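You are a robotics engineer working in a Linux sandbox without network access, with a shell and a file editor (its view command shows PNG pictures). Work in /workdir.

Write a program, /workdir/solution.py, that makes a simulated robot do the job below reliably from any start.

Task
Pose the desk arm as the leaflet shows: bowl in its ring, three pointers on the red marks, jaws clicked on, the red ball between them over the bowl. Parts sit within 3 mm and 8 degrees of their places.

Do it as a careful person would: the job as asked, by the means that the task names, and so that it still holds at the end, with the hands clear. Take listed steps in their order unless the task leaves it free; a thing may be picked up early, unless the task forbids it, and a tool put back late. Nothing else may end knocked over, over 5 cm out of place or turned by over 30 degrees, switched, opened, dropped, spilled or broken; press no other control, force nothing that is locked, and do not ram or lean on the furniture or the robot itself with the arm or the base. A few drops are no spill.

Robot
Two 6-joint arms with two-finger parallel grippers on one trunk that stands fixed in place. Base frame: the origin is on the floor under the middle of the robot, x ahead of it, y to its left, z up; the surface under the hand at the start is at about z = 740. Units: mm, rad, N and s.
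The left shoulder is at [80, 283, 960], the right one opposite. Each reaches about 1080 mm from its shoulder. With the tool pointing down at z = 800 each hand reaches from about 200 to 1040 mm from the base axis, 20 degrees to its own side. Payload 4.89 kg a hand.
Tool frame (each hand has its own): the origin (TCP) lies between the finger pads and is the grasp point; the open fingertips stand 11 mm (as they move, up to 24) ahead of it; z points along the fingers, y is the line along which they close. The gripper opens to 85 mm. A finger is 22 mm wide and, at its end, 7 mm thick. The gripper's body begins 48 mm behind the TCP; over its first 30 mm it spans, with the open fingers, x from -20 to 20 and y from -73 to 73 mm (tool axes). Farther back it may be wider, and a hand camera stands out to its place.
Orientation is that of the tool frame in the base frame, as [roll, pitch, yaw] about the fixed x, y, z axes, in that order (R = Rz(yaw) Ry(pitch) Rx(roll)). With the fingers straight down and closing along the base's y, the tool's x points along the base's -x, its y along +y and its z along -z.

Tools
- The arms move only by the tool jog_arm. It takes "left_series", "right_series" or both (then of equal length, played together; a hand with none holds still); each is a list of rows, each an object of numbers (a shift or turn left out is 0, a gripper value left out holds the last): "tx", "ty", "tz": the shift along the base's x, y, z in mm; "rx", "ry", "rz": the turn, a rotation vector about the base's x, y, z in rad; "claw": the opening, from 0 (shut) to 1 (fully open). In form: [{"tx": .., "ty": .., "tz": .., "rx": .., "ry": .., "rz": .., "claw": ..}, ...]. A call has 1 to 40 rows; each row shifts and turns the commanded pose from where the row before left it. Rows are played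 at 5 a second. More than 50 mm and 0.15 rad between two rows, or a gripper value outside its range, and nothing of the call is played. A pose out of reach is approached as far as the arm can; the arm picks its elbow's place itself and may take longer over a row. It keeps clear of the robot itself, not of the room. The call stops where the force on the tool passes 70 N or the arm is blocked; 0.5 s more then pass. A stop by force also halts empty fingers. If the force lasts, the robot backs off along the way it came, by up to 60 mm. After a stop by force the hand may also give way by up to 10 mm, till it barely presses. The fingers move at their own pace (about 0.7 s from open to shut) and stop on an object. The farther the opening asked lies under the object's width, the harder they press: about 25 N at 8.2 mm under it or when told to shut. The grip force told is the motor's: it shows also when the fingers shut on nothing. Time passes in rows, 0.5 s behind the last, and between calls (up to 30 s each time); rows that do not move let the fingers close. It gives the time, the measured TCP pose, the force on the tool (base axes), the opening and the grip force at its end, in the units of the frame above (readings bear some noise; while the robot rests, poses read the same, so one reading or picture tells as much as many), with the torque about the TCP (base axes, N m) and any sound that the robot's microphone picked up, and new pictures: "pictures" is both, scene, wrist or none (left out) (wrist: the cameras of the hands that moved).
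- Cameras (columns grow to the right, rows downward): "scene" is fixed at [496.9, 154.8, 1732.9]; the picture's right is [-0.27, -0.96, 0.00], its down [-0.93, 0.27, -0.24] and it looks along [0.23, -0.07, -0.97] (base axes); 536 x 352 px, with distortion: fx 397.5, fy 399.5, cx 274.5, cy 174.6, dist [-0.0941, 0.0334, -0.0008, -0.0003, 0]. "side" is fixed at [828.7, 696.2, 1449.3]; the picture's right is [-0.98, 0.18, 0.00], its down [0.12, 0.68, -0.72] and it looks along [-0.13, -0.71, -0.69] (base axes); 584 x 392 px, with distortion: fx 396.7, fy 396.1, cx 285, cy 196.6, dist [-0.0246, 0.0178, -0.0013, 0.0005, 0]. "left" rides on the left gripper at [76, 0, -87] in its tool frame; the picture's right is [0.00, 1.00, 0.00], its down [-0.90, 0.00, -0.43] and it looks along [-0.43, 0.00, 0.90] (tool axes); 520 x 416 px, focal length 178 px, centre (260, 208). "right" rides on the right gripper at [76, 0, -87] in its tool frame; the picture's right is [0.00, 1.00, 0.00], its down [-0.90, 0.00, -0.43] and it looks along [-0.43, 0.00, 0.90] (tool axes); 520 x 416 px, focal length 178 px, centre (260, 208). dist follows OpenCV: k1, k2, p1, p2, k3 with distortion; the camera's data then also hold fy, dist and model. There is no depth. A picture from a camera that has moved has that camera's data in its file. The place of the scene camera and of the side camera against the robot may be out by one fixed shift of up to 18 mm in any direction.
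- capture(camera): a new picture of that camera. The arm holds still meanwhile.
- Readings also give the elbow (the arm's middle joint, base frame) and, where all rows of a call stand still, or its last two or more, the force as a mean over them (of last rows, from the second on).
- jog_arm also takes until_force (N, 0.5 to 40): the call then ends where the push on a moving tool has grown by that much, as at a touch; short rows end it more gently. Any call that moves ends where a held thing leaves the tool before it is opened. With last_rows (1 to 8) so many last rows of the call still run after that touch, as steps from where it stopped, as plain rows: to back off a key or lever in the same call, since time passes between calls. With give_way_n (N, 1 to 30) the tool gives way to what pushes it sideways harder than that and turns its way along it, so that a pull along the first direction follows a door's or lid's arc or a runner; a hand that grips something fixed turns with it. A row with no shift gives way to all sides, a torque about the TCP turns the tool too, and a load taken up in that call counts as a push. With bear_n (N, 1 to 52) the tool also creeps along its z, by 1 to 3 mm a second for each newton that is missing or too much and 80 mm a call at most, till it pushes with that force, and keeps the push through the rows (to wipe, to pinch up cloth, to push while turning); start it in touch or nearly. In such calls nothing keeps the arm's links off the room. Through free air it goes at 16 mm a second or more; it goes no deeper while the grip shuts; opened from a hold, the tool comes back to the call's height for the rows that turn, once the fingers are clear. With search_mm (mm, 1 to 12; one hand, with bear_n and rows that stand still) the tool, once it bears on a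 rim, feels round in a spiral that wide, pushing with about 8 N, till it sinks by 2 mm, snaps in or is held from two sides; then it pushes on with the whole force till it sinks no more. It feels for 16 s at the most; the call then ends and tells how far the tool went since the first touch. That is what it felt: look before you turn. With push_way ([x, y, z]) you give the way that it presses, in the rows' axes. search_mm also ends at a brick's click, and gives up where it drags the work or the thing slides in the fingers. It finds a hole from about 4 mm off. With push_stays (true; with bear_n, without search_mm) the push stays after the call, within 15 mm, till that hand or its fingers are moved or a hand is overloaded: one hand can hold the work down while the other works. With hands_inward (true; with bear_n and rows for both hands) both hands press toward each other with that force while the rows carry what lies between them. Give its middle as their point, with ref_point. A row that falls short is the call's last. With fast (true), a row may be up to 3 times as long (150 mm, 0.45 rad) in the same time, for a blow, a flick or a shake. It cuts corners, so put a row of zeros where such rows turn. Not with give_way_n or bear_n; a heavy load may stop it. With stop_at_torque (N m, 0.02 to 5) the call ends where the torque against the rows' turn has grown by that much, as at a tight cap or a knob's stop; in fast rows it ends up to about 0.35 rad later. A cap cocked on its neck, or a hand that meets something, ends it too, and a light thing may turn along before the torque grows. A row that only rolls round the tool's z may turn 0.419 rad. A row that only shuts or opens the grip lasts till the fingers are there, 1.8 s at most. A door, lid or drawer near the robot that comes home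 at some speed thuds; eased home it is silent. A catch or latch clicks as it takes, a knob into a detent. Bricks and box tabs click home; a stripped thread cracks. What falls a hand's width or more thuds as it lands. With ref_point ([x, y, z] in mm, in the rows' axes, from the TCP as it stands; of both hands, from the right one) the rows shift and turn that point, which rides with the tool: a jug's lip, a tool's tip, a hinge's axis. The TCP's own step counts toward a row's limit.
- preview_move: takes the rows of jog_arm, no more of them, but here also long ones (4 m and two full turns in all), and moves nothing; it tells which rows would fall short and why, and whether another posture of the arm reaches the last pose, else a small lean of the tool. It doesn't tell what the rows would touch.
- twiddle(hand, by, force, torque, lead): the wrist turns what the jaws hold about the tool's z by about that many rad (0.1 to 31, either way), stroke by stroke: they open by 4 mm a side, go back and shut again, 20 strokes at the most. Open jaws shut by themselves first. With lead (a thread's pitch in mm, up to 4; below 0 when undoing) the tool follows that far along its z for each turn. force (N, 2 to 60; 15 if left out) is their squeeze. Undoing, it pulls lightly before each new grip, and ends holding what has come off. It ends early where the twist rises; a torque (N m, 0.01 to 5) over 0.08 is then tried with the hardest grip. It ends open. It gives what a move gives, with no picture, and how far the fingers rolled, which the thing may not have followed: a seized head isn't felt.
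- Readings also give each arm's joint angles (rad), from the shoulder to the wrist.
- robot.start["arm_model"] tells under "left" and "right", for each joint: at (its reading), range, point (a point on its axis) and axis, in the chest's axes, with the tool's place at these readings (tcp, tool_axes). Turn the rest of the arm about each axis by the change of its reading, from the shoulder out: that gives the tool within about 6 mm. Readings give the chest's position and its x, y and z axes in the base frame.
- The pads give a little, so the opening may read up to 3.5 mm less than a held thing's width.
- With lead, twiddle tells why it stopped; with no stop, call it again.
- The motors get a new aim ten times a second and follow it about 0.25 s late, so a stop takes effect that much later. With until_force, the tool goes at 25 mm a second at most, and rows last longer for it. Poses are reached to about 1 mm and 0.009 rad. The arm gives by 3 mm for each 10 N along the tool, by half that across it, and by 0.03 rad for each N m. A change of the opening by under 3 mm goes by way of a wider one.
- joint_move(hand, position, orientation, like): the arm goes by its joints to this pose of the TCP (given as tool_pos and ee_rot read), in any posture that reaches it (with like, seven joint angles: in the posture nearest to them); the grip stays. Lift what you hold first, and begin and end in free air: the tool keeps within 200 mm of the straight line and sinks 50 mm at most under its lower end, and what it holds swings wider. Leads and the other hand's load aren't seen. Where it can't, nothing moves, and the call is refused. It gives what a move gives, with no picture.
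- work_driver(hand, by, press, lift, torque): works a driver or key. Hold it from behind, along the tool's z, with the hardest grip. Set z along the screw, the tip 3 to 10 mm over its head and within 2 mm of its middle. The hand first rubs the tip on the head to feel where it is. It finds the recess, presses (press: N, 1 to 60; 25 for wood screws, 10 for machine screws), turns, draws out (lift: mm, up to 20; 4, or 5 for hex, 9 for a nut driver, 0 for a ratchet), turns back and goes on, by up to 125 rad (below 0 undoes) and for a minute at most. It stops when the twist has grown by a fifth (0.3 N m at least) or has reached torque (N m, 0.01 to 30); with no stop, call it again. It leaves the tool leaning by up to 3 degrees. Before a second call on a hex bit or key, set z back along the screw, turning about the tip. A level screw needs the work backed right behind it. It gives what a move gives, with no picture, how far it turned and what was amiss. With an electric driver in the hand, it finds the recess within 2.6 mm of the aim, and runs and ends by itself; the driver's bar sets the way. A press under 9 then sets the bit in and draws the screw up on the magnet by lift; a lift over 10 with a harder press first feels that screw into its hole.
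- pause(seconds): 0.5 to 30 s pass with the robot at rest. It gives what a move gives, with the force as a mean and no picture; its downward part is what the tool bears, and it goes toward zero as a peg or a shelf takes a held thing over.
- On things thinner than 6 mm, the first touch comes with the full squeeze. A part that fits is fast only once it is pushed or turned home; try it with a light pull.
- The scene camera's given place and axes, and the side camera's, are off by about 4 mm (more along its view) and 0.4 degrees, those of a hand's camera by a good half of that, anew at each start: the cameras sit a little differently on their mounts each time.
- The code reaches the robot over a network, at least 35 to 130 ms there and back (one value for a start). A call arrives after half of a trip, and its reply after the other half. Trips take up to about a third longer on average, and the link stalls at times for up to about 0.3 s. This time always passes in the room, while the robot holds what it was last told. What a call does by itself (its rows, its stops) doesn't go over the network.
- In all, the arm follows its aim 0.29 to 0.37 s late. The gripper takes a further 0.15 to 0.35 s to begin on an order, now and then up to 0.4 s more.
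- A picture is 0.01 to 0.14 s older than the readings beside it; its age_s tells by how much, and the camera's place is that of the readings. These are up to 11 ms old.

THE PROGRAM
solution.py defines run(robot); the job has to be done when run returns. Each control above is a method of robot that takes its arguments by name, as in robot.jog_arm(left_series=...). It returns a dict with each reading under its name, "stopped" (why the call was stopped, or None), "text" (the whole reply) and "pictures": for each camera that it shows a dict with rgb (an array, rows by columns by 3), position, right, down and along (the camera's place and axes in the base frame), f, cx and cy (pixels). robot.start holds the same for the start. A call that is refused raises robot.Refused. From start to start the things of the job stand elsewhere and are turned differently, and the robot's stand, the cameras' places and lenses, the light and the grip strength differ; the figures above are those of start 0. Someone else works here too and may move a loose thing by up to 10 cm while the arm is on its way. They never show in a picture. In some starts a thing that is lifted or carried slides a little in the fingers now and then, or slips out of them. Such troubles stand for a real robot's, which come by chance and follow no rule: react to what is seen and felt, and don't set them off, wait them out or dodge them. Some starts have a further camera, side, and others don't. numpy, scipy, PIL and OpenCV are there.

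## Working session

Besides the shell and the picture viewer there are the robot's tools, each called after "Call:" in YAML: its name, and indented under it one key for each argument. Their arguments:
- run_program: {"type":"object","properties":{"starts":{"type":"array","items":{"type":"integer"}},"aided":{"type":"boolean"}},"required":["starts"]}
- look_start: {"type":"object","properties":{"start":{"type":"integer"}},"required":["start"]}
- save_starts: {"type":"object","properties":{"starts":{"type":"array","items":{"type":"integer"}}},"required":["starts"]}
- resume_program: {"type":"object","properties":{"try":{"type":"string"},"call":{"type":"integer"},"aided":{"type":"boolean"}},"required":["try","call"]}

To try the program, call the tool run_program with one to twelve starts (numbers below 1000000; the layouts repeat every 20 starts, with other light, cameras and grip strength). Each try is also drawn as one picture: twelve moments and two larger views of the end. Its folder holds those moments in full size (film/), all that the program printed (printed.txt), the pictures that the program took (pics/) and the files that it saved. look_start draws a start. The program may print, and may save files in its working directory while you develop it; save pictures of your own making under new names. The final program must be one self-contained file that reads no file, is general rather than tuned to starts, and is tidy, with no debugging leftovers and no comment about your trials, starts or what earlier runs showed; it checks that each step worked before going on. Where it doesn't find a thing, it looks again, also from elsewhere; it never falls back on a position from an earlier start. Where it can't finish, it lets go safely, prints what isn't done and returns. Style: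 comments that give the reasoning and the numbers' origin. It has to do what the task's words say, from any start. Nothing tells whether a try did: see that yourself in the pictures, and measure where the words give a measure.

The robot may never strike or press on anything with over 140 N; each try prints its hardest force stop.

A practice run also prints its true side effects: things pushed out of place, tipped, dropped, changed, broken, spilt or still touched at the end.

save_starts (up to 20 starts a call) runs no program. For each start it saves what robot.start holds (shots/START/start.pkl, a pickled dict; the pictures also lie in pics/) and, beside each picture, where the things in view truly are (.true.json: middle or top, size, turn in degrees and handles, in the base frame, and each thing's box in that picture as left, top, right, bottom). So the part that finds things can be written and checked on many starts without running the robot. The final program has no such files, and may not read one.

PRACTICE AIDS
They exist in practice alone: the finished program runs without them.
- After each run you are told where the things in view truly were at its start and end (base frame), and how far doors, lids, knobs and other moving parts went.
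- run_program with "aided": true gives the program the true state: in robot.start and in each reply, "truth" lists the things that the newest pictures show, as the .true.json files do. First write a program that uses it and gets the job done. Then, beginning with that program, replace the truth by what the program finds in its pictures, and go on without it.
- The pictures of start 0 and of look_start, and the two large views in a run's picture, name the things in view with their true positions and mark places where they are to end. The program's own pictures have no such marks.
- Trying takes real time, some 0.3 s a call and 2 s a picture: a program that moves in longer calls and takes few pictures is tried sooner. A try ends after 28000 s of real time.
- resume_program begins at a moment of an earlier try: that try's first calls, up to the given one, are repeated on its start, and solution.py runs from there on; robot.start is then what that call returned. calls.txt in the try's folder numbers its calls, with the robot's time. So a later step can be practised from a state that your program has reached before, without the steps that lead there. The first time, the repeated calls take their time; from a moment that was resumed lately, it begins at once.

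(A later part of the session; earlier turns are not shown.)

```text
[468 t736]   fit  fit [96, 97] [ 0.15  0.71 -1.93 -0.3  -0.04  0.  ] 0.93 
[468 t736] examine bowl True [764.21 137.02 747.04] rpy [-0.   0.5  0.4] | rel [ 0.58 -0.53 -0.95] rpy [-0.   0.5  0.5] | true [765.0, 137.0, 786.0] 91.0 0
real 531 cpu 52 pics 98 calls 469

start 4: the program ran to its end; ended at 700 s after 422 calls; force stops 0; side effects: none; picture: runs/011_start4/film.png
truly, at the start (base frame, mm): target bowl middle [687.0, -308.0, 778.0], turned 62.0 degrees; red trial ball middle [815.0, 205.0, 758.0], turned 90.0 degrees; orange jaw middle [634.0, 174.0, 748.0], turned 106.0 degrees; white jaw middle [744.0, 190.0, 748.0], turned 126.0 degrees; arm turntable middle [714.0, -155.0, 794.0], turned to -30.0 degrees (shut -60.0, open 75.0); green bus lead middle [703.0, 500.0, 743.0]; green trial ball middle [815.0, 255.0, 758.0], turned 90.0 degrees; upper arm link middle [751.0, -91.0, 810.0], turned to -0.0 degrees (shut -5.0, open 100.0); green bus plug middle [804.0, 474.0, 747.0], turned -90.0 degrees; green bus plug middle [804.0, 526.0, 747.0], turned -90.0 degrees; yellow trial ball middle [815.0, 155.0, 758.0], turned 90.0 degrees; white bus lead middle [703.0, 630.0, 743.0]; forearm link middle [792.0, -21.0, 809.0], turned to 0.0 degrees (shut -20.0, open 90.0); white bus plug middle [804.0, 604.0, 747.0], turned -90.0 degrees; white bus plug middle [804.0, 656.0, 747.0], turned -90.0 degrees; leaflet middle [1003.0, 159.0, 873.0], turned -83.0 degrees
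truly, at the end (base frame, mm): target bowl middle [663.0, 37.0, 786.0], turned 64.0 degrees; red trial ball middle [665.0, 37.0, 889.0], turned 104.0 degrees; orange jaw middle [652.0, 15.0, 882.0], turned 135.0 degrees; white jaw middle [687.0, 23.0, 882.0], turned 134.0 degrees
truly, parts that move: arm turntable turns from -60 (shut) to 75 (open) degrees: -30 at the start, -30.3 to 16.6 on the way, 14.7 at the end; upper arm link turns from -5 (shut) to 100 (open) degrees: -0 at the start, -0 to 46.5 on the way, 45.3 at the end; forearm link turns from -20 (shut) to 90 (open) degrees: 0 at the start, -0.9 to 48.3 on the way, 45.5 at the end
9] arm_posed False 
[315 t517] lead  [15.92 44.18 45.31] F [0.1 0.7 0.5] M [ 0.04  0.53 -0.13]
[315 t517] lead  [15.92 44.18 45.31] F [0.1 0.7 0.5] M [ 0.04  0.53 -0.13]
[317 t518]   fit  fit [74] [15.21 44.42 45.21] 0.75 
[319 t520]   fit  fit [75] [15.2  44.59 44.92] 0.85 
[321 t521]   fit  fit [76] [14.87 44.9  44.73] 0.82 
[321 t521] lead  [14.87 44.9  44.73] F [-3.3  2.5 -4.9] M [ 0.22 -0.39 -0.06]
[323 t526] release  
[329 t538]   fit  fit [77, 78] [14.73 44.97 45.46] 0.86 
[329 t538] arm_posed True 
[338 t553]   fit  fit [80, 81] [ 0.99 -1.15  5.27  0.   -0.    0.  ] 1.00 
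[338 t553] examine red ball True [814.61 205.44 758.27] rpy [ 0. -0.  0.] | rel [ 124.55 -188.99 -127.57] rpy [   0.5    0.1 -104.9] | true [815.0, 205.0, 758.0] 90.0 0
[342 t561]   fit  fit [82] [ 0.05 -0.03  0.02 -0.   -0.    0.  ] 1.00 
[344 t564]   fit  fit [83] [-0.35  0.12 -0.05  0.   -0.   -0.  ] 0.96 
[350 t573] pick red ball  [ 0.12  0.37 17.03] rpy [-179.6    0.2 -180. ] op 26.5
[352 t579]   fit  fit [84] [ 0.14  0.01  0.16 -0.    0.8   0.  ] 0.97 
[352 t579] check_hold  [ 0.28  0.38 17.19] rpy [-179.6   -0.6 -180. ] op 26.5
[360 t591] lower  [-0.9   0.07 -0.09] F [0.1 0.7 1. ]
[362 t595] release  
[368 t604]   fit  fit [85, 86] [14.85 44.62 45.87] 0.90 
[374 t615]   fit  fit [87, 88] [-0.34 -0.26  1.7  -0.   -0.   -0.  ] 0.92 
[374 t615] examine red ball True [663.46  37.74 886.45] rpy [ -0.    1.3 105. ] | rel [-0.34 -0.26  1.7 ] rpy [-0. -0. -0.] | true [664.0, 38.0, 886.0] 105.0 2
[380 t627]   fit  fit [89, 90] [14.8  44.75 46.05] 0.88 
[380 t627] arm_posed False 
[395 t655] lead  [14.8  44.75 46.05] F [ 0.2  0.2 -0.1] M [ 0.02  0.38 -0.12]
[397 t656]   fit  fit [91] [15.22 44.6  45.42] 0.83 
[397 t656] lead  [15.22 44.6  45.42] F [1.4 2.6 0.3] M [-0.11 -0.07  0.09]
[399 t658]   fit  fit [92] [15.03 44.53 44.94] 0.83 
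[401 t660]   fit  fit [93] [15.07 45.36 45.71] 0.82 
[403 t662]   fit  fit [94] [15.13 45.48 45.65] 0.81 
[405 t664]   fit  fit [95] [14.94 45.39 45.59] 0.84 
[407 t666]   fit  fit [96] [14.82 45.35 44.76] 0.82 
[407 t666] lead  [14.82 45.35 44.76] F [-1.1 -2.1  1.2] M [-0.23  0.42 -0.08]
[409 t672] release  
[415 t683]   fit  fit [97, 98] [14.7  45.33 45.54] 0.87 
[415 t683] arm_posed True 
[421 t694]   fit  fit [99, 100] [-0.95  0.09 -0.49 -0.05  0.06 -0.  ] 0.98 
[421 t694] examine bowl True [662.1   37.25 748.  ] rpy [-0.   0.3  1.9] | rel [-0.78  0.04  0.06] rpy [-0.   0.3  1.8] | true [663.0, 37.0, 786.0] 64.0 0
real 548 cpu 48 pics 101 calls 422

start 6: the program ran to its end; ended at 820 s after 563 calls; force stops 0; side effects: none; picture: runs/011_start6/film.png
truly, at the start (base frame, mm): target bowl middle [677.0, -368.0, 778.0], turned 133.0 degrees; red trial ball middle [815.0, 155.0, 758.0], turned 90.0 degrees; orange jaw middle [610.0, 126.0, 748.0], turned 127.0 degrees; white jaw middle [709.0, 144.0, 748.0], turned 115.0 degrees; arm turntable middle [714.0, -204.0, 794.0], turned to -30.0 degrees (shut -60.0, open 75.0); green trial ball middle [815.0, 205.0, 758.0], turned 90.0 degrees; green bus lead middle [703.0, 451.0, 743.0]; green bus plug middle [804.0, 424.0, 747.0], turned -90.0 degrees; upper arm link middle [751.0, -141.0, 810.0], turned to -0.0 degrees (shut -5.0, open 100.0); green bus plug middle [804.0, 476.0, 747.0], turned -90.0 degrees; yellow trial ball middle [815.0, 105.0, 758.0], turned 90.0 degrees; white bus plug middle [804.0, 554.0, 747.0], turned -90.0 degrees; leaflet middle [956.0, 105.0, 873.0], turned -87.0 degrees; white bus lead middle [703.0, 581.0, 743.0]; forearm link middle [792.0, -71.0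, 809.0], turned to 0.0 degrees (shut -20.0, open 90.0); white bus plug middle [804.0, 606.0, 747.0], turned -90.0 degrees
truly, at the end (base frame, mm): target bowl middle [663.0, -13.0, 786.0], turned 134.0 degrees; red trial ball middle [663.0, -13.0, 888.0], turned 109.0 degrees; orange jaw middle [652.0, -35.0, 881.0], turned 135.0 degrees; white jaw middle [685.0, -27.0, 881.0], turned 135.0 degrees
truly, parts that move: arm turntable turns from -60 (shut) to 75 (open) degrees: -30 at the start, -30.1 to 15.6 on the way, 14.9 at the end; upper arm link turns from -5 (shut) to 100 (open) degrees: -0 at the start, -0 to 46.2 on the way, 44.9 at the end; forearm link turns from -20 (shut) to 90 (open) degrees: 0 at the start, -1.3 to 46.2 on the way, 45.3 at the end
alse 
[451 t657] lead  [14.82 44.66 46.27] F [ 0.  -1.1 -0.3] M [ 0.05 -0.42  0.21]
[453 t658]   fit  fit [108] [14.63 44.63 45.77] 0.87 
[453 t658] lead  [14.63 44.63 45.77] F [ 1.2 -1.3 -5.6] M [-0.11 -0.33  0.12]
[455 t660]   fit  fit [109] [15.   45.58 45.66] 0.85 
[457 t662]   fit  fit [110] [14.92 45.51 45.65] 0.86 
[459 t664]   fit  fit [111] [14.83 45.31 45.31] 0.86 
[459 t664] lead  [14.83 45.31 45.31] F [ 0.2 -4.2 -2.1] M [-0.09  0.06 -0.19]
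[461 t669] release  
[468 t678]   fit  fit [112, 113] [15.07 45.4  45.9 ] 0.89 
[468 t678] arm_posed False 
[479 t698] lead  [15.07 45.4  45.9 ] F [-0.6  0.5  0.6] M [ 0.04 -0.15 -0.07]
[479 t698] lead  [15.07 45.4  45.9 ] F [-0.6  0.5  0.6] M [ 0.04 -0.15 -0.07]
[481 t700]   fit  fit [114] [15.03 45.26 45.72] 0.80 
[483 t701]   fit  fit [115] [14.97 45.38 45.89] 0.82 
[485 t703]   fit  fit [116] [15.25 45.02 45.2 ] 0.87 
[485 t703] lead  [15.25 45.02 45.2 ] F [ 2.2 -2.6 -0.9] M [-0.12 -0.6   0.2 ]
[487 t708] release  
[494 t718]   fit  fit [117, 118] [15.31 45.19 45.93] 0.89 
[494 t718] arm_posed False 
[505 t737] lead  [15.31 45.19 45.93] F [1.5 0.5 0.2] M [-0.13  0.6  -0.05]
[505 t737] lead  [15.31 45.19 45.93] F [1.5 0.5 0.2] M [-0.13  0.6  -0.05]
[507 t738]   fit  fit [119] [15.27 44.94 45.22] 0.87 
[507 t738] lead  [15.27 44.94 45.22] F [-0.3  0.4  0.5] M [-0.06 -0.02 -0.13]
[509 t743] release  
[516 t752]   fit  fit [120, 121] [15.36 45.02 45.83] 0.90 
[516 t752] arm_posed False 
[531 t777] lead  [15.36 45.02 45.83] F [ 0.2 -0.1  1. ] M [-0.09  0.6  -0.08]
[531 t777] lead  [15.36 45.02 45.83] F [ 0.2 -0.1  1. ] M [-0.09  0.6  -0.08]
[533 t778]   fit  fit [122] [15.2  45.21 45.83] 0.84 
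[535 t780]   fit  fit [123] [14.91 45.31 45.9 ] 0.82 
[537 t782]   fit  fit [124] [14.65 45.4  46.07] 0.82 
[539 t784]   fit  fit [125] [15.21 45.43 45.61] 0.82 
[541 t786]   fit  fit [126] [15.36 45.34 45.67] 0.83 
[543 t788]   fit  fit [127] [14.98 45.15 45.46] 0.85 
[545 t790]   fit  fit [128] [15.09 45.05 45.58] 0.84 
[547 t792]   fit  fit [129] [14.88 44.95 45.13] 0.82 
[547 t792] lead  [14.88 44.95 45.13] F [ 3.9 -7.8 -2.3] M [-0.19  0.2   0.29]
[549 t797] release  
[556 t806]   fit  fit [130, 131] [14.91 44.99 45.53] 0.89 
[556 t806] arm_posed True 
[562 t814]   fit  fit [132, 133] [ 1.82  0.41 -1.11 -0.33 -0.5  -0.  ] 0.93 
[562 t814] examine bowl True [663.3  -12.7  747.95] rpy [-0.5  0.2  2.1] | rel [-0.34 -0.49 -0.04] rpy [-0.5  0.2  2.1] | true [663.0, -13.0, 786.0] 134.0 0
real 614 cpu 66 pics 134 calls 563

start 10: the program ran to its end; ended at 725 s after 423 calls; force stops 0; side effects: none; picture: runs/011_start10/film.png
truly, at the start (base frame, mm): target bowl middle [745.0, -301.0, 778.0], turned 122.0 degrees; red trial ball middle [815.0, 255.0, 758.0], turned 90.0 degrees; orange jaw middle [611.0, 232.0, 748.0], turned 106.0 degrees; white jaw middle [723.0, 261.0, 748.0], turned 112.0 degrees; arm turntable middle [714.0, -105.0, 794.0], turned to -30.0 degrees (shut -60.0, open 75.0); upper arm link middle [751.0, -41.0, 810.0], turned to -0.0 degrees (shut -5.0, open 100.0); green trial ball middle [815.0, 305.0, 758.0], turned 90.0 degrees; yellow trial ball middle [815.0, 205.0, 758.0], turned 90.0 degrees; green bus lead middle [703.0, 550.0, 743.0]; forearm link middle [792.0, 29.0, 809.0], turned to 0.0 degrees (shut -20.0, open 90.0); green bus plug middle [804.0, 524.0, 747.0], turned -90.0 degrees
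truly, at the end (base frame, mm): target bowl middle [664.0, 88.0, 786.0], turned 120.0 degrees; red trial ball middle [665.0, 87.0, 889.0], turned 105.0 degrees; orange jaw middle [653.0, 65.0, 881.0], turned 135.0 degrees; white jaw middle [686.0, 73.0, 881.0], turned 135.0 degrees
truly, parts that move: arm turntable turns from -60 (shut) to 75 (open) degrees: -30 at the start, -30.5 to 16 on the way, 14.6 at the end; upper arm link turns from -5 (shut) to 100 (open) degrees: -0 at the start, -0 to 46 on the way, 45 at the end; forearm link turns from -20 (shut) to 90 (open) degrees: 0 at the start, -1.5 to 46.3 on the way, 45.3 at the end
 [-0.21 -0.4   0.45] [0.38 0.62 0.9 ]
[316 t533]        [-0.11 -0.43  0.25] [0.56 0.16 2.3 ]
[318 t536]     jog_arm None ['heard: snap']
[318 t536]        [ 0.47 -0.58 -0.85] [ 0.71  0.33 -0.1 ]
[318 t536] lower  [ 0.44  0.61 -0.85] F [-0.5  0.6 -0.1]
[320 t540] release  
[326 t552]   fit  fit [75, 76] [14.95 44.2  45.09] 0.86 
[332 t560]   fit  fit [77, 78] [-0.21 -0.22  0.05 -0.14 -0.1   0.08] 0.95 
[332 t560] examine white jaw True [693.1   51.99 870.71] rpy [ -0.1   0.8 105. ] | rel [-0.21 -0.22  0.05] rpy [-0.1 -0.1  0.1] | true [685.0, 74.0, 879.0] 135.0 1
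[338 t570]   fit  fit [79, 80] [14.98 44.09 45.06] 0.88 
[338 t570] arm_posed False 
[351 t597] lead  [14.98 44.09 45.06] F [-0.8  1.8  2.7] M [-0.36  1.3  -0.35]
[351 t597] lead  [14.98 44.09 45.06] F [-0.8  1.8  2.7] M [-0.36  1.3  -0.35]
[353 t598]   fit  fit [81] [15.1  44.34 44.99] 0.82 
[355 t600]   fit  fit [82] [14.87 45.18 45.09] 0.83 
[355 t600] lead  [14.87 45.18 45.09] F [-1.1  3.1  1.6] M [-0.37  1.24 -0.2 ]
[357 t604] release  
[363 t616]   fit  fit [83, 84] [14.74 45.53 45.21] 0.87 
[363 t616] arm_posed True 
[372 t631]   fit  fit [86, 87] [ 0.59 -0.2   4.99  0.    0.   -0.  ] 1.00 
[372 t631] examine red ball True [815.23 254.71 757.99] rpy [ 0.  0. -0.] | rel [ 123.54 -188.33 -132.06] rpy [  -0.3   -0.1 -104.7] | true [815.0, 255.0, 758.0] 90.0 0
[376 t640]   fit  fit [88] [ 0.03  0.2   0.03 -0.    0.    0.  ] 0.98 
[378 t643]   fit  fit [89] [-0.29  0.27 -0.02  0.    0.    0.  ] 0.98 
[384 t652] pick red ball  [ 0.67 -0.46 17.31] rpy [179.8  -0.  179.9] op 25.8
[386 t657]   fit  fit [90] [ 0.81  0.17  0.24 -0.    0.53  0.  ] 1.00 
[386 t657] check_hold  [ 1.49 -0.29 17.54] rpy [179.8  -0.5 179.9] op 25.8
[396 t672] lower  [-0.02  0.14 -0.39] F [0.2 0.6 2.8]
[398 t676] release  
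[404 t685]   fit  fit [91, 92] [14.48 45.09 45.45] 0.87 
[410 t696]   fit  fit [93, 94] [ 0.12  1.38  3.06 -0.    0.   -0.  ] 0.66 
[410 t696]   fit  fit [93, 94] [-0.43 -0.04  0.89  0.   -0.    0.  ] 0.88 
[410 t696] examine red ball True [665.57  87.03 888.16] rpy [  0.    0.4 104.5] | rel [-0.43 -0.04  0.89] rpy [ 0. -0.  0.] | true [665.0, 87.0, 889.0] 105.0 1
[416 t709]   fit  fit [95, 96] [14.59 44.97 45.22] 0.89 
[416 t709] arm_posed True 
[422 t720]   fit  fit [97, 98] [-1.08 -1.54 -1.1  -0.58  0.83  0.  ] 0.95 
[422 t720] examine bowl True [663.54  87.39 747.5 ] rpy [-0.2  0.9  0.2] | rel [-0.2   0.38 -0.38] rpy [-0.2  0.9  0.2] | true [664.0, 88.0, 786.0] 120.0 0
real 495 cpu 45 pics 99 calls 423

start 11: the program ran to its end; ended at 217 s after 192 calls; force stops 0; side effects: none; picture: runs/011_start11/film.png
truly, at the start (base frame, mm): target bowl middle [820.0, -425.0, 778.0], turned -81.0 degrees; red trial ball middle [915.0, 155.0, 758.0], turned 90.0 degrees; orange jaw middle [652.0, 40.0, 748.0], turned 115.0 degrees; white jaw middle [765.0, 137.0, 748.0], turned 110.0 degrees; arm turntable middle [814.0, -204.0, 794.0], turned to -30.0 degrees (shut -60.0, open 75.0); green bus lead middle [803.0, 451.0, 743.0]; upper arm link middle [851.0, -141.0, 810.0], turned to -0.0 degrees (shut -5.0, open 100.0); green trial ball middle [915.0, 205.0, 758.0], turned 90.0 degrees; green bus plug middle [904.0, 424.0, 747.0], turned -90.0 degrees; green bus plug middle [904.0, 476.0, 747.0], turned -90.0 degrees; yellow trial ball middle [915.0, 105.0, 758.0], turned 90.0 degrees; white bus lead middle [803.0, 581.0, 743.0]; forearm link middle [892.0, -71.0, 809.0], turned to 0.0 degrees (shut -20.0, open 90.0)
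truly, at the end (base frame, mm): target bowl middle [763.0, -12.0, 786.0], turned -81.0 degrees; red trial ball middle [915.0, 155.0, 758.0], turned 90.0 degrees; orange jaw middle [652.0, 40.0, 748.0], turned 115.0 degrees; white jaw middle [765.0, 137.0, 748.0], turned 110.0 degrees
truly, parts that move: arm turntable turns from -60 (shut) to 75 (open) degrees: -30 at the start, -30 to -30 on the way, -30 at the end; upper arm link turns from -5 (shut) to 100 (open) degrees: -0 at the start, -0 to -0 on the way, -0 at the end; forearm link turns from -20 (shut) to 90 (open) degrees: 0 at the start, 0 to 0 on the way, 0 at the end
alibrate True [ 814.96 -203.95  740.43] rpy [ 0.  0. -0.]
[29 t54]   fit  fit [7, 8] [-4.07  0.66 -0.   -0.29  0.83  0.  ] 0.99 
[29 t54] examine bowl True [ 818.87 -424.28  740.  ] rpy [-0.3  0.8 -0. ] | rel [  55.35 -412.43   -8.43] rpy [-0.3  0.8  0. ] | true [820.0, -425.0, 778.0] -81.0 0
[33 t64]   fit  fit [9] [ 1.23 -0.2   0.21 -0.   -0.01 -0.05] 0.80 
[35 t67]   fit  fit [10] [ 1.3  -0.24  0.51  0.01 -0.05 -0.02] 0.87 
[41 t76] pick bowl  [  0.44 -42.42  84.03] rpy [-180.   -15.6  -90.1] op 5.4
[43 t83]   fit  fit [11] [ 0.76  0.78 -3.15 -1.32  0.22 -0.78] 0.87 
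[43 t83] check_hold  [  0.9  -40.06  81.84] rpy [179.8 -16.9 -90.9] op 5.4
[45 t85]   fit  fit [12] [ 0.02  0.19 -0.65 -0.24 -0.21 -0.16] 0.82 
[45 t85]   fit  fit [12] [-0.09  0.18 -0.71 -0.27 -0.17 -0.05] 0.84 
[45 t85]   fit  fit [12] [ 0.15 -0.05 -2.23 -0.56  1.53  0.09] 0.66 
[45 t85]   fit  fit [12] [ 0.25 -0.1   1.33  0.71  9.35  0.05] 0.36 
[45 t85]   fit  fit [12] [ 1.   -0.06  3.64  1.48 -1.35 -0.77] 0.86 
[45 t85] check_hold  [ -0.19 -41.8   84.42] rpy [-178.8  -15.4  -92. ] op 5.4
[56 t102] lower  [ 0.5   0.25 -0.74] F [-0.1 -0.1  2.6]
[58 t107] release  
[64 t118]   fit  fit [13, 14] [-1.32  0.75  0.16  0.28  0.62 -0.  ] 0.99 
[64 t118] examine bowl True [762.88 -10.99 747.95] rpy [0.1 0.5 1.9] | rel [-0.71  0.85 -0.48] rpy [0.1 0.5 1.9] | true [763.0, -12.0, 786.0] -81.0 0
[83 t141]   fit  fit [15, 16, 17] [  1.85  -1.96   1.33   0.16  -0.25  -0.04  -0.5   -1.17  -0.97  -0.4  -29.86   0.19   0.48] 0.89 
[83 t141] calibrate True [ 814.46 -205.12  739.46] rpy [ 0.   0.  -0.4]
[95 t149]   fit  fit [18, 19] [-29.9   -0.11  -0.16] 0.85 
[95 t149] arm_posed False 
Trouble: there is no way to take hold of the forearm
[113 t160]   fit  fit [20, 21] [-29.94  -0.11  -0.14] 0.84 
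[113 t160] arm_posed False 
Trouble: there is no way to take hold of the forearm
[131 t172]   fit  fit [22, 23] [-29.94  -0.06  -0.16] 0.86 
[131 t172] arm_posed False 
Trouble: there is no way to take hold of the forearm
[149 t183]   fit  fit [24, 25] [-29.9   -0.17  -0.35] 0.85 
[149 t183] arm_posed False 
Trouble: there is no way to take hold of the forearm
[167 t194]   fit  fit [26, 27] [-29.9   -0.04  -0.09] 0.84 
[167 t194] arm_posed False 
Trouble: there is no way to take hold of the forearm
[185 t206]   fit  fit [28, 29] [-29.9   -0.13  -0.22] 0.86 
[185 t206] arm_posed False 
Trouble: there is no way to take hold of the forearm
Not done: the pointers onto the red marks
real 208 cpu 24 pics 30 calls 192

start 12: the program ran to its end; ended at 927 s after 573 calls; force stops 0; side effects: none; picture: runs/011_start12/film.png
truly, at the start (base frame, mm): target bowl middle [694.0, -457.0, 778.0], turned 85.0 degrees; red trial ball middle [865.0, 155.0, 758.0], turned 90.0 degrees; orange jaw middle [587.0, 41.0, 748.0], turned 107.0 degrees; white jaw middle [794.0, 131.0, 748.0], turned 124.0 degrees; arm turntable middle [764.0, -205.0, 794.0], turned to -30.0 degrees (shut -60.0, open 75.0); upper arm link middle [801.0, -141.0, 810.0], turned to -0.0 degrees (shut -5.0, open 100.0); forearm link middle [842.0, -71.0, 809.0], turned to 0.0 degrees (shut -20.0, open 90.0); white bus lead middle [753.0, 580.0, 743.0]
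truly, at the end (base frame, mm): target bowl middle [714.0, -14.0, 786.0], turned 88.0 degrees; red trial ball middle [713.0, -14.0, 890.0], turned 105.0 degrees; orange jaw middle [701.0, -36.0, 883.0], turned 135.0 degrees; white jaw middle [735.0, -28.0, 883.0], turned 135.0 degrees
truly, parts that move: arm turntable turns from -60 (shut) to 75 (open) degrees: -30 at the start, -30.4 to 15.6 on the way, 15.2 at the end; upper arm link turns from -5 (shut) to 100 (open) degrees: -0 at the start, -0.1 to 45.9 on the way, 45.3 at the end; forearm link turns from -20 (shut) to 90 (open) degrees: 0 at the start, -1.1 to 45.9 on the way, 45.1 at the end
3] lead  [15.25 44.97 45.9 ] F [-0.8  0.7  0.8] M [ 0.21 -0.34  0.  ]
[530 t843] lead  [15.25 44.97 45.9 ] F [-0.8  0.7  0.8] M [ 0.21 -0.34  0.  ]
[532 t844]   fit  fit [117] [14.96 44.77 45.2 ] 0.75 
[532 t844] lead  [14.96 44.77 45.2 ] F [-0.4 -1.1  0.9] M [-0.26  0.52 -0.13]
[534 t849] release  
[543 t860]   fit  fit [118, 119] [15.13 44.86 45.66] 0.90 
[543 t860] arm_posed False 
[551 t880] lead  [15.13 44.86 45.66] F [ 0.7 -0.3 -0.1] M [-0.19  0.43 -0.08]
[551 t880] lead  [15.13 44.86 45.66] F [ 0.7 -0.3 -0.1] M [-0.19  0.43 -0.08]
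[553 t881]   fit  fit [120] [14.86 44.56 45.14] 0.76 
[555 t883]   fit  fit [121] [14.7  45.11 45.12] 0.71 
[555 t883]   fit  fit [121] [14.7  45.11 45.1 ] 0.71 
[555 t883]   fit  fit [121] [14.7  45.11 45.13] 0.71 
[555 t883]   fit  fit [121] [14.7  45.11 45.11] 0.71 
[555 t883]   fit  fit [121] [14.91 51.63 43.27] 0.33 
[555 t883]   fit  fit [121] [14.7  45.11 45.11] 0.71 
[555 t883]   fit  fit [121] [14.7  45.11 45.11] 0.71 
[555 t883]   fit  fit [121] [14.7 45.1 45.1] 0.72 
[555 t883]   fit  fit [121] [14.54 45.06 58.17] 0.59 
[555 t883]   fit  fit [121] [15.62 54.92 40.16] 0.34 
[555 t883]   fit  fit [121] [15.76 50.27 50.42] 0.48 
[555 t883]   fit  fit [121] [13.1  45.34 44.89] 0.49 
[555 t883]   fit  fit [121] [14.45 45.05 51.59] 0.65 
[555 t883]   fit  fit [121] [13.74 31.82 39.07] 0.36 
[555 t883]   fit  fit [121] [10.39 52.83 41.56] 0.26 
[555 t883]   fit  fit [121] [14.71 45.11 45.1 ] 0.71 
[555 t883]   fit  fit [121] [14.46 45.05 51.59] 0.65 
[555 t883]   fit  fit [121] [15.46 41.37 52.31] 0.42 
[555 t883]   fit  fit [121] [21.1  51.52 42.91] 0.21 
[555 t883]   fit  fit [121] [13.73 31.75 38.96] 0.36 
[555 t883]   fit  fit [121] [12.33 37.1  60.72] 0.42 
[555 t883]   fit  fit [121] [ 9.95 52.96 39.07] 0.25 
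[555 t883]   fit  fit [121] [11.58 53.04 52.11] 0.25 
[555 t883]   fit  fit [121] [14.7 45.1 45.1] 0.72 
[555 t883]   fit  fit [121] [15.64 41.07 64.69] 0.42 
[555 t883]   fit  fit [121] [20.02 54.17 40.48] 0.22 
[555 t883]   fit  fit [121] [19.77 52.41 51.65] 0.23 
[555 t883] lead  [14.7 45.1 45.1] F [ 0.3  3.  -1.9] M [-0.24  0.41 -0.09]
[557 t900] release  
[566 t911]   fit  fit [122, 123] [15.24 45.36 45.7 ] 0.87 
[566 t911] arm_posed True 
[572 t922]   fit  fit [124, 125] [ 1.49 -1.14 -0.95 -0.21 -1.12  0.  ] 0.91 
[572 t922] examine bowl True [714.65 -14.39 747.68] rpy [-0.5 -1.  -0.8] | rel [ 1.16 -1.29 -0.68] rpy [-0.5 -1.  -0.9] | true [714.0, -14.0, 786.0] 88.0 0
real 735 cpu 95 pics 126 calls 573

start 13: the program ran to its end; ended at 711 s after 410 calls; force stops 0; side effects: none; picture: runs/011_start13/film.png
truly, at the start (base frame, mm): target bowl middle [644.0, -292.0, 778.0], turned -140.0 degrees; red trial ball middle [815.0, 255.0, 758.0], turned 90.0 degrees; orange jaw middle [541.0, 183.0, 748.0], turned 113.0 degrees; white jaw middle [678.0, 226.0, 748.0], turned 151.0 degrees; arm turntable middle [714.0, -105.0, 794.0], turned to -30.0 degrees (shut -60.0, open 75.0); upper arm link middle [751.0, -41.0, 810.0], turned to -0.0 degrees (shut -5.0, open 100.0); green trial ball middle [815.0, 305.0, 758.0], turned 90.0 degrees; forearm link middle [792.0, 29.0, 809.0], turned to 0.0 degrees (shut -20.0, open 90.0); green bus lead middle [703.0, 550.0, 743.0]; green bus plug middle [804.0, 524.0, 747.0], turned -90.0 degrees; yellow trial ball middle [815.0, 205.0, 758.0], turned 90.0 degrees; green bus plug middle [804.0, 576.0, 747.0], turned -90.0 degrees
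truly, at the end (base frame, mm): target bowl middle [665.0, 88.0, 786.0], turned -141.0 degrees; red trial ball middle [663.0, 87.0, 889.0], turned 104.0 degrees; orange jaw middle [651.0, 64.0, 881.0], turned 135.0 degrees; white jaw middle [684.0, 72.0, 881.0], turned 135.0 degrees
truly, parts that move: arm turntable turns from -60 (shut) to 75 (open) degrees: -30 at the start, -30.3 to 15.5 on the way, 15.3 at the end; upper arm link turns from -5 (shut) to 100 (open) degrees: -0 at the start, -0 to 45.4 on the way, 45.1 at the end; forearm link turns from -20 (shut) to 90 (open) degrees: 0 at the start, -1 to 45.7 on the way, 45.4 at the end
 true [686.0, 74.0, 878.0] 134.0 1
[296 t503]   fit  fit [71, 72] [14.82 44.71 46.06] 0.87 
[296 t503] arm_posed False 
[309 t529] lead  [14.82 44.71 46.06] F [ 0.6 -0.9 -1.2] M [-0.05 -0.09  0.15]
[311 t530]   fit  fit [73] [14.88 44.1  45.33] 0.82 
[311 t530] lead  [14.88 44.1  45.33] F [ 1.  -0.9 -0.3] M [-0.16  0.57 -0.05]
[313 t532]   fit  fit [74] [14.8  44.6  45.11] 0.81 
[315 t534]   fit  fit [75] [15.46 45.13 45.1 ] 0.79 
[317 t536]   fit  fit [76] [14.94 45.04 45.23] 0.83 
[317 t536] lead  [14.94 45.04 45.23] F [-1.1  2.5 -4.4] M [ 0.08 -0.78  0.14]
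[319 t541] release  
[325 t553]   fit  fit [77, 78] [14.8  45.38 45.46] 0.87 
[325 t553] arm_posed True 
[334 t568]   fit  fit [80, 81] [ 0.52  1.4   5.18  0.   -0.   -0.  ] 0.95 
[334 t568] examine red ball True [814.65 254.75 758.18] rpy [ 0. -0. -0.] | rel [ 124.5  -188.49 -129.73] rpy [   0.1    0.  -104.7] | true [815.0, 255.0, 758.0] 90.0 0
[338 t577]   fit  fit [82] [ 0.14 -0.17  0.03  0.    0.    0.01] 1.00 
[340 t580]   fit  fit [83] [-0.51  0.24 -0.06  0.   -0.   -0.  ] 0.98 
[346 t590] pick red ball  [-0.15 -0.36 16.92] rpy [ 180.     0.  -179.6] op 26.2
[348 t595]   fit  fit [84] [ 0.57  0.16  0.92 -0.   -0.16  0.  ] 0.97 
[348 t595] check_hold  [ 0.42 -0.2  17.84] rpy [ 180.     0.2 -179.6] op 26.2
[357 t610] lower  [-0.1   0.47 -0.34] F [-1.7  1.   1.4]
[359 t614] release  
[365 t623]   fit  fit [85, 86] [14.79 45.26 46.05] 0.89 
[371 t634]   fit  fit [87, 88] [ 0.01 -0.18  0.84 -0.   -0.    0.  ] 0.92 
[371 t634] examine red ball True [663.97  86.99 887.25] rpy [ -0.    0.8 104.7] | rel [ 0.01 -0.18  0.84] rpy [-0. -0.  0.] | true [664.0, 87.0, 887.0] 105.0 3
[377 t647]   fit  fit [89, 90] [14.77 45.24 46.09] 0.89 
[377 t647] arm_posed False 
[389 t672] lead  [14.77 45.24 46.09] F [1.3 0.  0.5] M [-0.02  0.63  0.07]
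[391 t673]   fit  fit [91] [14.76 44.85 45.72] 0.79 
[391 t673] lead  [14.76 44.85 45.72] F [0.3 0.9 0.2] M [ 0.04 -0.78  0.15]
[393 t675]   fit  fit [92] [15.38 44.84 45.52] 0.81 
[395 t677]   fit  fit [93] [15.08 44.98 45.17] 0.81 
[395 t677] lead  [15.08 44.98 45.17] F [ 2.4  0.7 -5.4] M [-0.05 -0.58  0.39]
[397 t683] release  
[403 t694]   fit  fit [94, 95] [15.27 45.4  45.68] 0.88 
[403 t694] arm_posed True 
[409 t706]   fit  fit [96, 97] [-1.31 -0.57 -0.57 -0.28  0.22  0.  ] 0.94 
[409 t706] examine bowl True [663.75  87.7  747.44] rpy [-0.1  0.5  0.4] | rel [ 0.61  0.77 -0.31] rpy [-0.1  0.5  0.5] | true [665.0, 88.0, 786.0] -141.0 0
real 543 cpu 46 pics 98 calls 410

start 14: the program ran to its end; ended at 731 s after 440 calls; force stops 0; side effects: none; picture: runs/011_start14/film.png
truly, at the start (base frame, mm): target bowl middle [733.0, -291.0, 778.0], turned -9.0 degrees; red trial ball middle [715.0, 205.0, 758.0], turned 90.0 degrees; orange jaw middle [447.0, 129.0, 748.0], turned 104.0 degrees; white jaw middle [584.0, 174.0, 748.0], turned 120.0 degrees; arm turntable middle [614.0, -155.0, 794.0], turned to -30.0 degrees (shut -60.0, open 75.0); upper arm link middle [651.0, -91.0, 810.0], turned to -0.0 degrees (shut -5.0, open 100.0); forearm link middle [692.0, -21.0, 809.0], turned to 0.0 degrees (shut -20.0, open 90.0); green trial ball middle [715.0, 255.0, 758.0], turned 90.0 degrees; yellow trial ball middle [715.0, 155.0, 758.0], turned 90.0 degrees; green bus lead middle [603.0, 500.0, 743.0]; green bus plug middle [704.0, 474.0, 747.0], turned -90.0 degrees; green bus plug middle [704.0, 526.0, 747.0], turned -90.0 degrees
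truly, at the end (base frame, mm): target bowl middle [565.0, 38.0, 786.0], turned -13.0 degrees; red trial ball middle [563.0, 37.0, 888.0], turned 104.0 degrees; orange jaw middle [551.0, 15.0, 881.0], turned 135.0 degrees; white jaw middle [585.0, 23.0, 881.0], turned 135.0 degrees; green bus lead middle [603.0, 500.0, 743.0]; white bus lead middle [603.0, 630.0, 743.0]
truly, parts that move: arm turntable turns from -60 (shut) to 75 (open) degrees: -30 at the start, -30.2 to 15.5 on the way, 15.2 at the end; upper arm link turns from -5 (shut) to 100 (open) degrees: -0 at the start, -0 to 45.7 on the way, 44.8 at the end; forearm link turns from -20 (shut) to 90 (open) degrees: 0 at the start, -1.4 to 46.1 on the way, 45.3 at the end
  fit  fit [76] [15.34 44.18 44.27] 0.84 
[336 t549]   fit  fit [77] [15.03 44.6  44.5 ] 0.82 
[338 t551]   fit  fit [78] [14.68 44.75 44.33] 0.83 
[340 t553]   fit  fit [79] [14.78 44.89 44.44] 0.83 
[342 t554]   fit  fit [80] [15.11 44.82 44.51] 0.84 
[344 t556]   fit  fit [81] [15.11 44.98 44.88] 0.85 
[344 t556] lead  [15.11 44.98 44.88] F [-1.7  4.7 -2.1] M [ 0.45  0.04 -0.01]
[346 t561] release  
[352 t572]   fit  fit [82, 83] [15.24 45.26 45.11] 0.92 
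[352 t572] arm_posed True 
[361 t587]   fit  fit [85, 86] [ 0.47  0.08  4.82 -0.    0.   -0.  ] 1.00 
[361 t587] examine red ball True [714.46 204.72 757.82] rpy [-0.  0. -0.] | rel [ 122.23 -191.11 -131.15] rpy [  -0.1   -0.  -105.2] | true [715.0, 205.0, 758.0] 90.0 0
[365 t595]   fit  fit [87] [ 0.27  0.03  0.03  0.   -0.    0.01] 1.00 
[367 t598]   fit  fit [88] [-0.08  0.21 -0.03  0.    0.   -0.  ] 0.90 
[373 t607] pick red ball  [-0.86 -0.18 16.78] rpy [ 180.    0. -180.] op 26.1
[375 t612]   fit  fit [89] [ 0.4  -0.4  -0.35  0.01 -0.35  0.01] 0.94 
[375 t612] check_hold  [-0.46 -0.58 16.42] rpy [ 180.     0.4 -180. ] op 26.1
[385 t627] lower  [-0.2  -0.23 -0.18] F [0.2 2.2 1.8]
[387 t630] release  
[393 t639]   fit  fit [90, 91] [15.15 44.58 45.45] 0.92 
[399 t650]   fit  fit [92, 93] [-0.55  0.16  2.74 -0.    0.    0.  ] 0.98 
[399 t650] examine red ball True [562.32  36.7  888.3 ] rpy [ -0.    0.9 105.1] | rel [-0.55  0.16  2.74] rpy [-0.  0.  0.] | true [563.0, 37.0, 888.0] 106.0 0
Trouble: there is no room to take hold of the red ball
[407 t665]   fit  fit [94, 95] [ 0.45  0.04 -0.84 -0.   -0.    0.  ] 1.00 
[407 t665] examine red ball True [562.77  36.73 887.46] rpy [-0. -0.  0.] | rel [-0.62 -0.29  1.9 ] rpy [   0.8    0.2 -105.1] | true [563.0, 37.0, 888.0] 106.0 0
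[413 t677]   fit  fit [96, 97] [15.15 44.73 45.54] 0.91 
[413 t677] arm_posed False 
[423 t698] lead  [15.15 44.73 45.54] F [0.5 0.3 1.2] M [-0.06  0.55 -0.11]
[423 t698] lead  [15.15 44.73 45.54] F [0.5 0.3 1.2] M [-0.06  0.55 -0.11]
[425 t699]   fit  fit [98] [15.06 44.68 45.14] 0.84 
[425 t699] lead  [15.06 44.68 45.14] F [-1.4  2.1  1.4] M [-0.04  0.17  0.15]
[427 t704] release  
[433 t715]   fit  fit [99, 100] [15.16 44.92 45.58] 0.94 
[433 t715] arm_posed True 
[439 t726]   fit  fit [101, 102] [-0.69 -0.3  -0.01 -0.19 -0.52 -0.  ] 0.94 
[439 t726] examine bowl True [564.9   37.3  748.08] rpy [-0.2 -0.2  0.1] | rel [1.81 0.55 0.16] rpy [-0.2 -0.2  0.1] | true [565.0, 38.0, 786.0] -13.0 0
real 522 cpu 48 pics 103 calls 440

start 16: the program ran to its end; ended at 681 s after 413 calls; force stops 0; side effects: none; picture: runs/011_start16/film.png
truly, at the start (base frame, mm): target bowl middle [590.0, -205.0, 778.0], turned 80.0 degrees; red trial ball middle [815.0, 305.0, 758.0], turned 90.0 degrees; orange jaw middle [536.0, 218.0, 748.0], turned 90.0 degrees; white jaw middle [729.0, 271.0, 748.0], turned 132.0 degrees; arm turntable middle [714.0, -54.0, 794.0], turned to -30.0 degrees (shut -60.0, open 75.0); upper arm link middle [751.0, 9.0, 810.0], turned to -0.0 degrees (shut -5.0, open 100.0); green trial ball middle [815.0, 355.0, 758.0], turned 90.0 degrees; yellow trial ball middle [815.0, 255.0, 758.0], turned 90.0 degrees; forearm link middle [792.0, 79.0, 809.0], turned to 0.0 degrees (shut -20.0, open 90.0); green bus lead middle [703.0, 601.0, 743.0]; green bus plug middle [804.0, 574.0, 747.0], turned -90.0 degrees; leaflet middle [1003.0, 238.0, 873.0], turned -87.0 degrees
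truly, at the end (base frame, mm): target bowl middle [664.0, 139.0, 786.0], turned 82.0 degrees; red trial ball middle [664.0, 138.0, 887.0], turned 105.0 degrees; orange jaw middle [652.0, 116.0, 880.0], turned 134.0 degrees; white jaw middle [685.0, 124.0, 880.0], turned 135.0 degrees
truly, parts that move: arm turntable turns from -60 (shut) to 75 (open) degrees: -30 at the start, -30.3 to 15.5 on the way, 14.9 at the end; upper arm link turns from -5 (shut) to 100 (open) degrees: -0 at the start, -0 to 47.2 on the way, 44.6 at the end; forearm link turns from -20 (shut) to 90 (open) degrees: 0 at the start, -1.4 to 48 on the way, 45.4 at the end
t [76, 77] [15.12 45.14 45.53] 0.83 
[329 t533] arm_posed True 
[338 t548]   fit  fit [79, 80] [-0.15  1.18  5.46  0.    0.    0.  ] 0.96 
[338 t548] examine red ball True [815.28 304.98 758.46] rpy [0. 0. 0.] | rel [ 123.96 -189.53 -128.37] rpy [   0.4    0.1 -104.9] | true [815.0, 305.0, 758.0] 90.0 0
[342 t556]   fit  fit [81] [-0.26  0.12  0.02  0.   -0.    0.01] 1.00 
[344 t559]   fit  fit [82] [-0.58  0.04 -0.04  0.   -0.    0.  ] 0.96 
[350 t568] pick red ball  [ 0.31 -0.21 16.64] rpy [-180.     0.4 -180. ] op 25.8
[352 t573]   fit  fit [83] [ 0.38 -0.35  0.54  0.    0.01 -0.  ] 1.00 
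[352 t573] check_hold  [ 0.69 -0.57 17.18] rpy [-180.     0.4 -180. ] op 25.8
[364 t591] lower  [-0.6  -0.31 -0.25] F [ 0.   0.4 -0.7]
[366 t595] release  
[372 t604]   fit  fit [84, 85] [14.78 44.65 45.76] 0.81 
[378 t614]   fit  fit [86, 87] [-0.47  1.04  3.25 -0.    0.    0.  ] 0.87 
[378 t614] examine red ball True [663.99 137.49 888.69] rpy [ -0.    1.1 104.6] | rel [-0.47  1.04  3.25] rpy [-0.  0.  0.] | true [664.0, 138.0, 887.0] 105.0 2
Trouble: there is no room to take hold of the red ball
[386 t629]   fit  fit [88, 89] [-1.86  0.13  2.31 -0.    0.   -0.  ] 0.54 
[386 t629]   fit  fit [88, 89] [ 0.33 -0.06 -0.35  0.   -0.   -0.  ] 0.87 
[386 t629] examine red ball True [664.31 137.43 888.34] rpy [ 0. -0. -0.] | rel [-0.6   0.73  2.9 ] rpy [   1.1    0.3 -104.6] | true [664.0, 138.0, 887.0] 105.0 2
Trouble: there is no room to take hold of the red ball
[394 t643]   fit  fit [90, 91] [-0.05  0.3  -0.17 -0.   -0.   -0.  ] 0.91 
[394 t643] examine red ball True [664.26 137.73 888.17] rpy [-0. -0. -0.] | rel [-0.29  0.7   2.73] rpy [   1.1    0.3 -104.6] | true [664.0, 138.0, 887.0] 105.0 2
Trouble: there is no room to take hold of the red ball
[402 t658]   fit  fit [92, 93] [-1.95  0.02  2.54 -0.    0.   -0.  ] 0.51 
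[402 t658]   fit  fit [92, 93] [-0.01  0.08  0.1   0.   -0.    0.  ] 0.90 
[402 t658] examine red ball True [664.26 137.81 888.27] rpy [ 0. -0.  0.] | rel [-0.21  0.69  2.84] rpy [   1.1    0.3 -104.6] | true [664.0, 138.0, 887.0] 105.0 2
Trouble: there is no room to take hold of the red ball
[410 t672]   fit  fit [94, 95] [ 0.14 -0.24 -0.    0.   -0.   -0.  ] 0.88 
[410 t672] examine red ball True [664.4  137.57 888.27] rpy [ 0. -0. -0.] | rel [-0.48  0.62  2.83] rpy [   1.1    0.3 -104.6] | true [664.0, 138.0, 887.0] 105.0 2
Trouble: there is no room to take hold of the red ball
Not done: the red ball onto the pegs
real 485 cpu 44 pics 96 calls 413

start 19: the program ran to its end; ended at 203 s after 106 calls; force stops 0; side effects: none; picture: runs/011_start19/film.png
truly, at the start (base frame, mm): target bowl middle [817.0, -335.0, 778.0], turned 128.0 degrees; red trial ball middle [915.0, 255.0, 758.0], turned 90.0 degrees; orange jaw middle [753.0, 250.0, 748.0], turned 128.0 degrees; white jaw middle [847.0, 221.0, 748.0], turned 130.0 degrees; arm turntable middle [814.0, -105.0, 794.0], turned to -30.0 degrees (shut -60.0, open 75.0); upper arm link middle [851.0, -41.0, 810.0], turned to -0.0 degrees (shut -5.0, open 100.0); green trial ball middle [915.0, 305.0, 758.0], turned 90.0 degrees; yellow trial ball middle [915.0, 205.0, 758.0], turned 90.0 degrees; forearm link middle [892.0, 29.0, 809.0], turned to 0.0 degrees (shut -20.0, open 90.0); green bus lead middle [803.0, 550.0, 743.0]
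truly, at the end (base frame, mm): target bowl middle [686.0, 41.0, 783.0], turned 101.0 degrees; red trial ball middle [915.0, 255.0, 758.0], turned 90.0 degrees; orange jaw middle [753.0, 250.0, 748.0], turned 128.0 degrees; white jaw middle [847.0, 221.0, 748.0], turned 130.0 degrees
truly, parts that move: arm turntable turns from -60 (shut) to 75 (open) degrees: -30 at the start, -30 to -30 on the way, -30 at the end; upper arm link turns from -5 (shut) to 100 (open) degrees: -0 at the start, -0 to -0 on the way, -0 at the end; forearm link turns from -20 (shut) to 90 (open) degrees: 0 at the start, 0 to 0 on the way, 0 at the end
817.0, -335.0, 778.0] 128.0 0
[34 t59]   fit  fit [9] [-0.03  0.43  0.18 -0.   -0.03 -0.01] 0.95 
[36 t62]   fit  fit [10] [-0.27  0.41  0.4   0.01 -0.07  0.08] 0.88 
[42 t70] pick bowl  [  0.04 -42.36  84.37] rpy [-179.8  -15.5  -89.9] op 5.1
[43 t77]     jog_arm stopped in row 30 (right hand): the held thing left the tool; the commanded pose is now the measured one []
Trouble: the right hand ended 32 mm from its aim: stopped in row 30 (right hand): the held thing left the tool; the commanded pose is now the measured one
[51 t91]   fit  fit [11, 12] [ 1.3   2.29 -2.66 -0.11  0.8   0.  ] 0.09 
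[51 t91]   fit  fit [11, 12] [-0.63 -1.35 -1.11 -0.09  0.53 -0.  ] 0.09 
[51 t91]   fit  fit [11, 12] [12.63  2.3   6.13 -0.35 -9.35  0.  ] 1.00 
[51 t91] examine bowl True [692.66  39.92 746.13] rpy [-0.4 -9.4  0. ] | rel [-71.62 -46.83  -2.81] rpy [-0.4 -9.4  0. ] | true [686.0, 41.0, 783.0] 101.0 10
[55 t100]   fit  fit [13] [ 0.03  0.01  0.02  0.   -0.   -0.01] 0.15 
Trouble: the bowl is no longer where it was seen
[63 t114]   fit  fit [14, 15] [ 0.52  0.83  0.07  0.14 -9.85 -0.  ] 1.00 
[63 t114] examine bowl True [693.18  40.76 746.2 ] rpy [ 0.1 -9.8 -0. ] | rel [-71.11 -46.    -2.74] rpy [ 0.1 -9.8 -0. ] | true [686.0, 41.0, 783.0] 101.0 10
[67 t123]   fit  fit [16] [ 0.51  0.99  0.11 -0.   -0.   -0.01] 0.24 
Trouble: the bowl is no longer where it was seen
[75 t137]   fit  fit [17, 18] [-0.37 -0.08  0.18  0.19 -9.6   0.  ] 1.00 
[75 t137] examine bowl True [692.8   40.68 746.39] rpy [ 0.2 -9.6 -0. ] | rel [-71.48 -46.08  -2.56] rpy [ 0.2 -9.6 -0. ] | true [686.0, 41.0, 783.0] 101.0 10
[79 t147]   fit  fit [19] [ 0.4   0.03  0.08  0.01 -0.    0.02] 0.19 
Trouble: the bowl is no longer where it was seen
[87 t161]   fit  fit [20, 21] [-0.23 -0.18 -0.14 -0.06 -9.54  0.  ] 1.00 
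[87 t161] examine bowl True [692.58  40.5  746.24] rpy [-0.1 -9.5  0. ] | rel [-71.7  -46.25  -2.7 ] rpy [-0.1 -9.5  0. ] | true [686.0, 41.0, 783.0] 101.0 10
[91 t170]   fit  fit [22] [ 0.39  0.55  0.06 -0.   -0.    0.02] 0.27 
Trouble: the bowl is no longer where it was seen
[99 t185]   fit  fit [23, 24] [ 0.11  0.2  -0.    0.18 -9.48 -0.  ] 1.00 
[99 t185] examine bowl True [692.69  40.7  746.24] rpy [ 0.2 -9.5 -0. ] | rel [-71.59 -46.06  -2.71] rpy [ 0.2 -9.5 -0. ] | true [686.0, 41.0, 783.0] 101.0 10
[103 t194]   fit  fit [25] [ 0.64  0.74  0.13  0.   -0.   -0.  ] 0.24 
Trouble: the bowl is no longer where it was seen
Not done: the bowl into its ring
real 150 cpu 10 pics 26 calls 106
```

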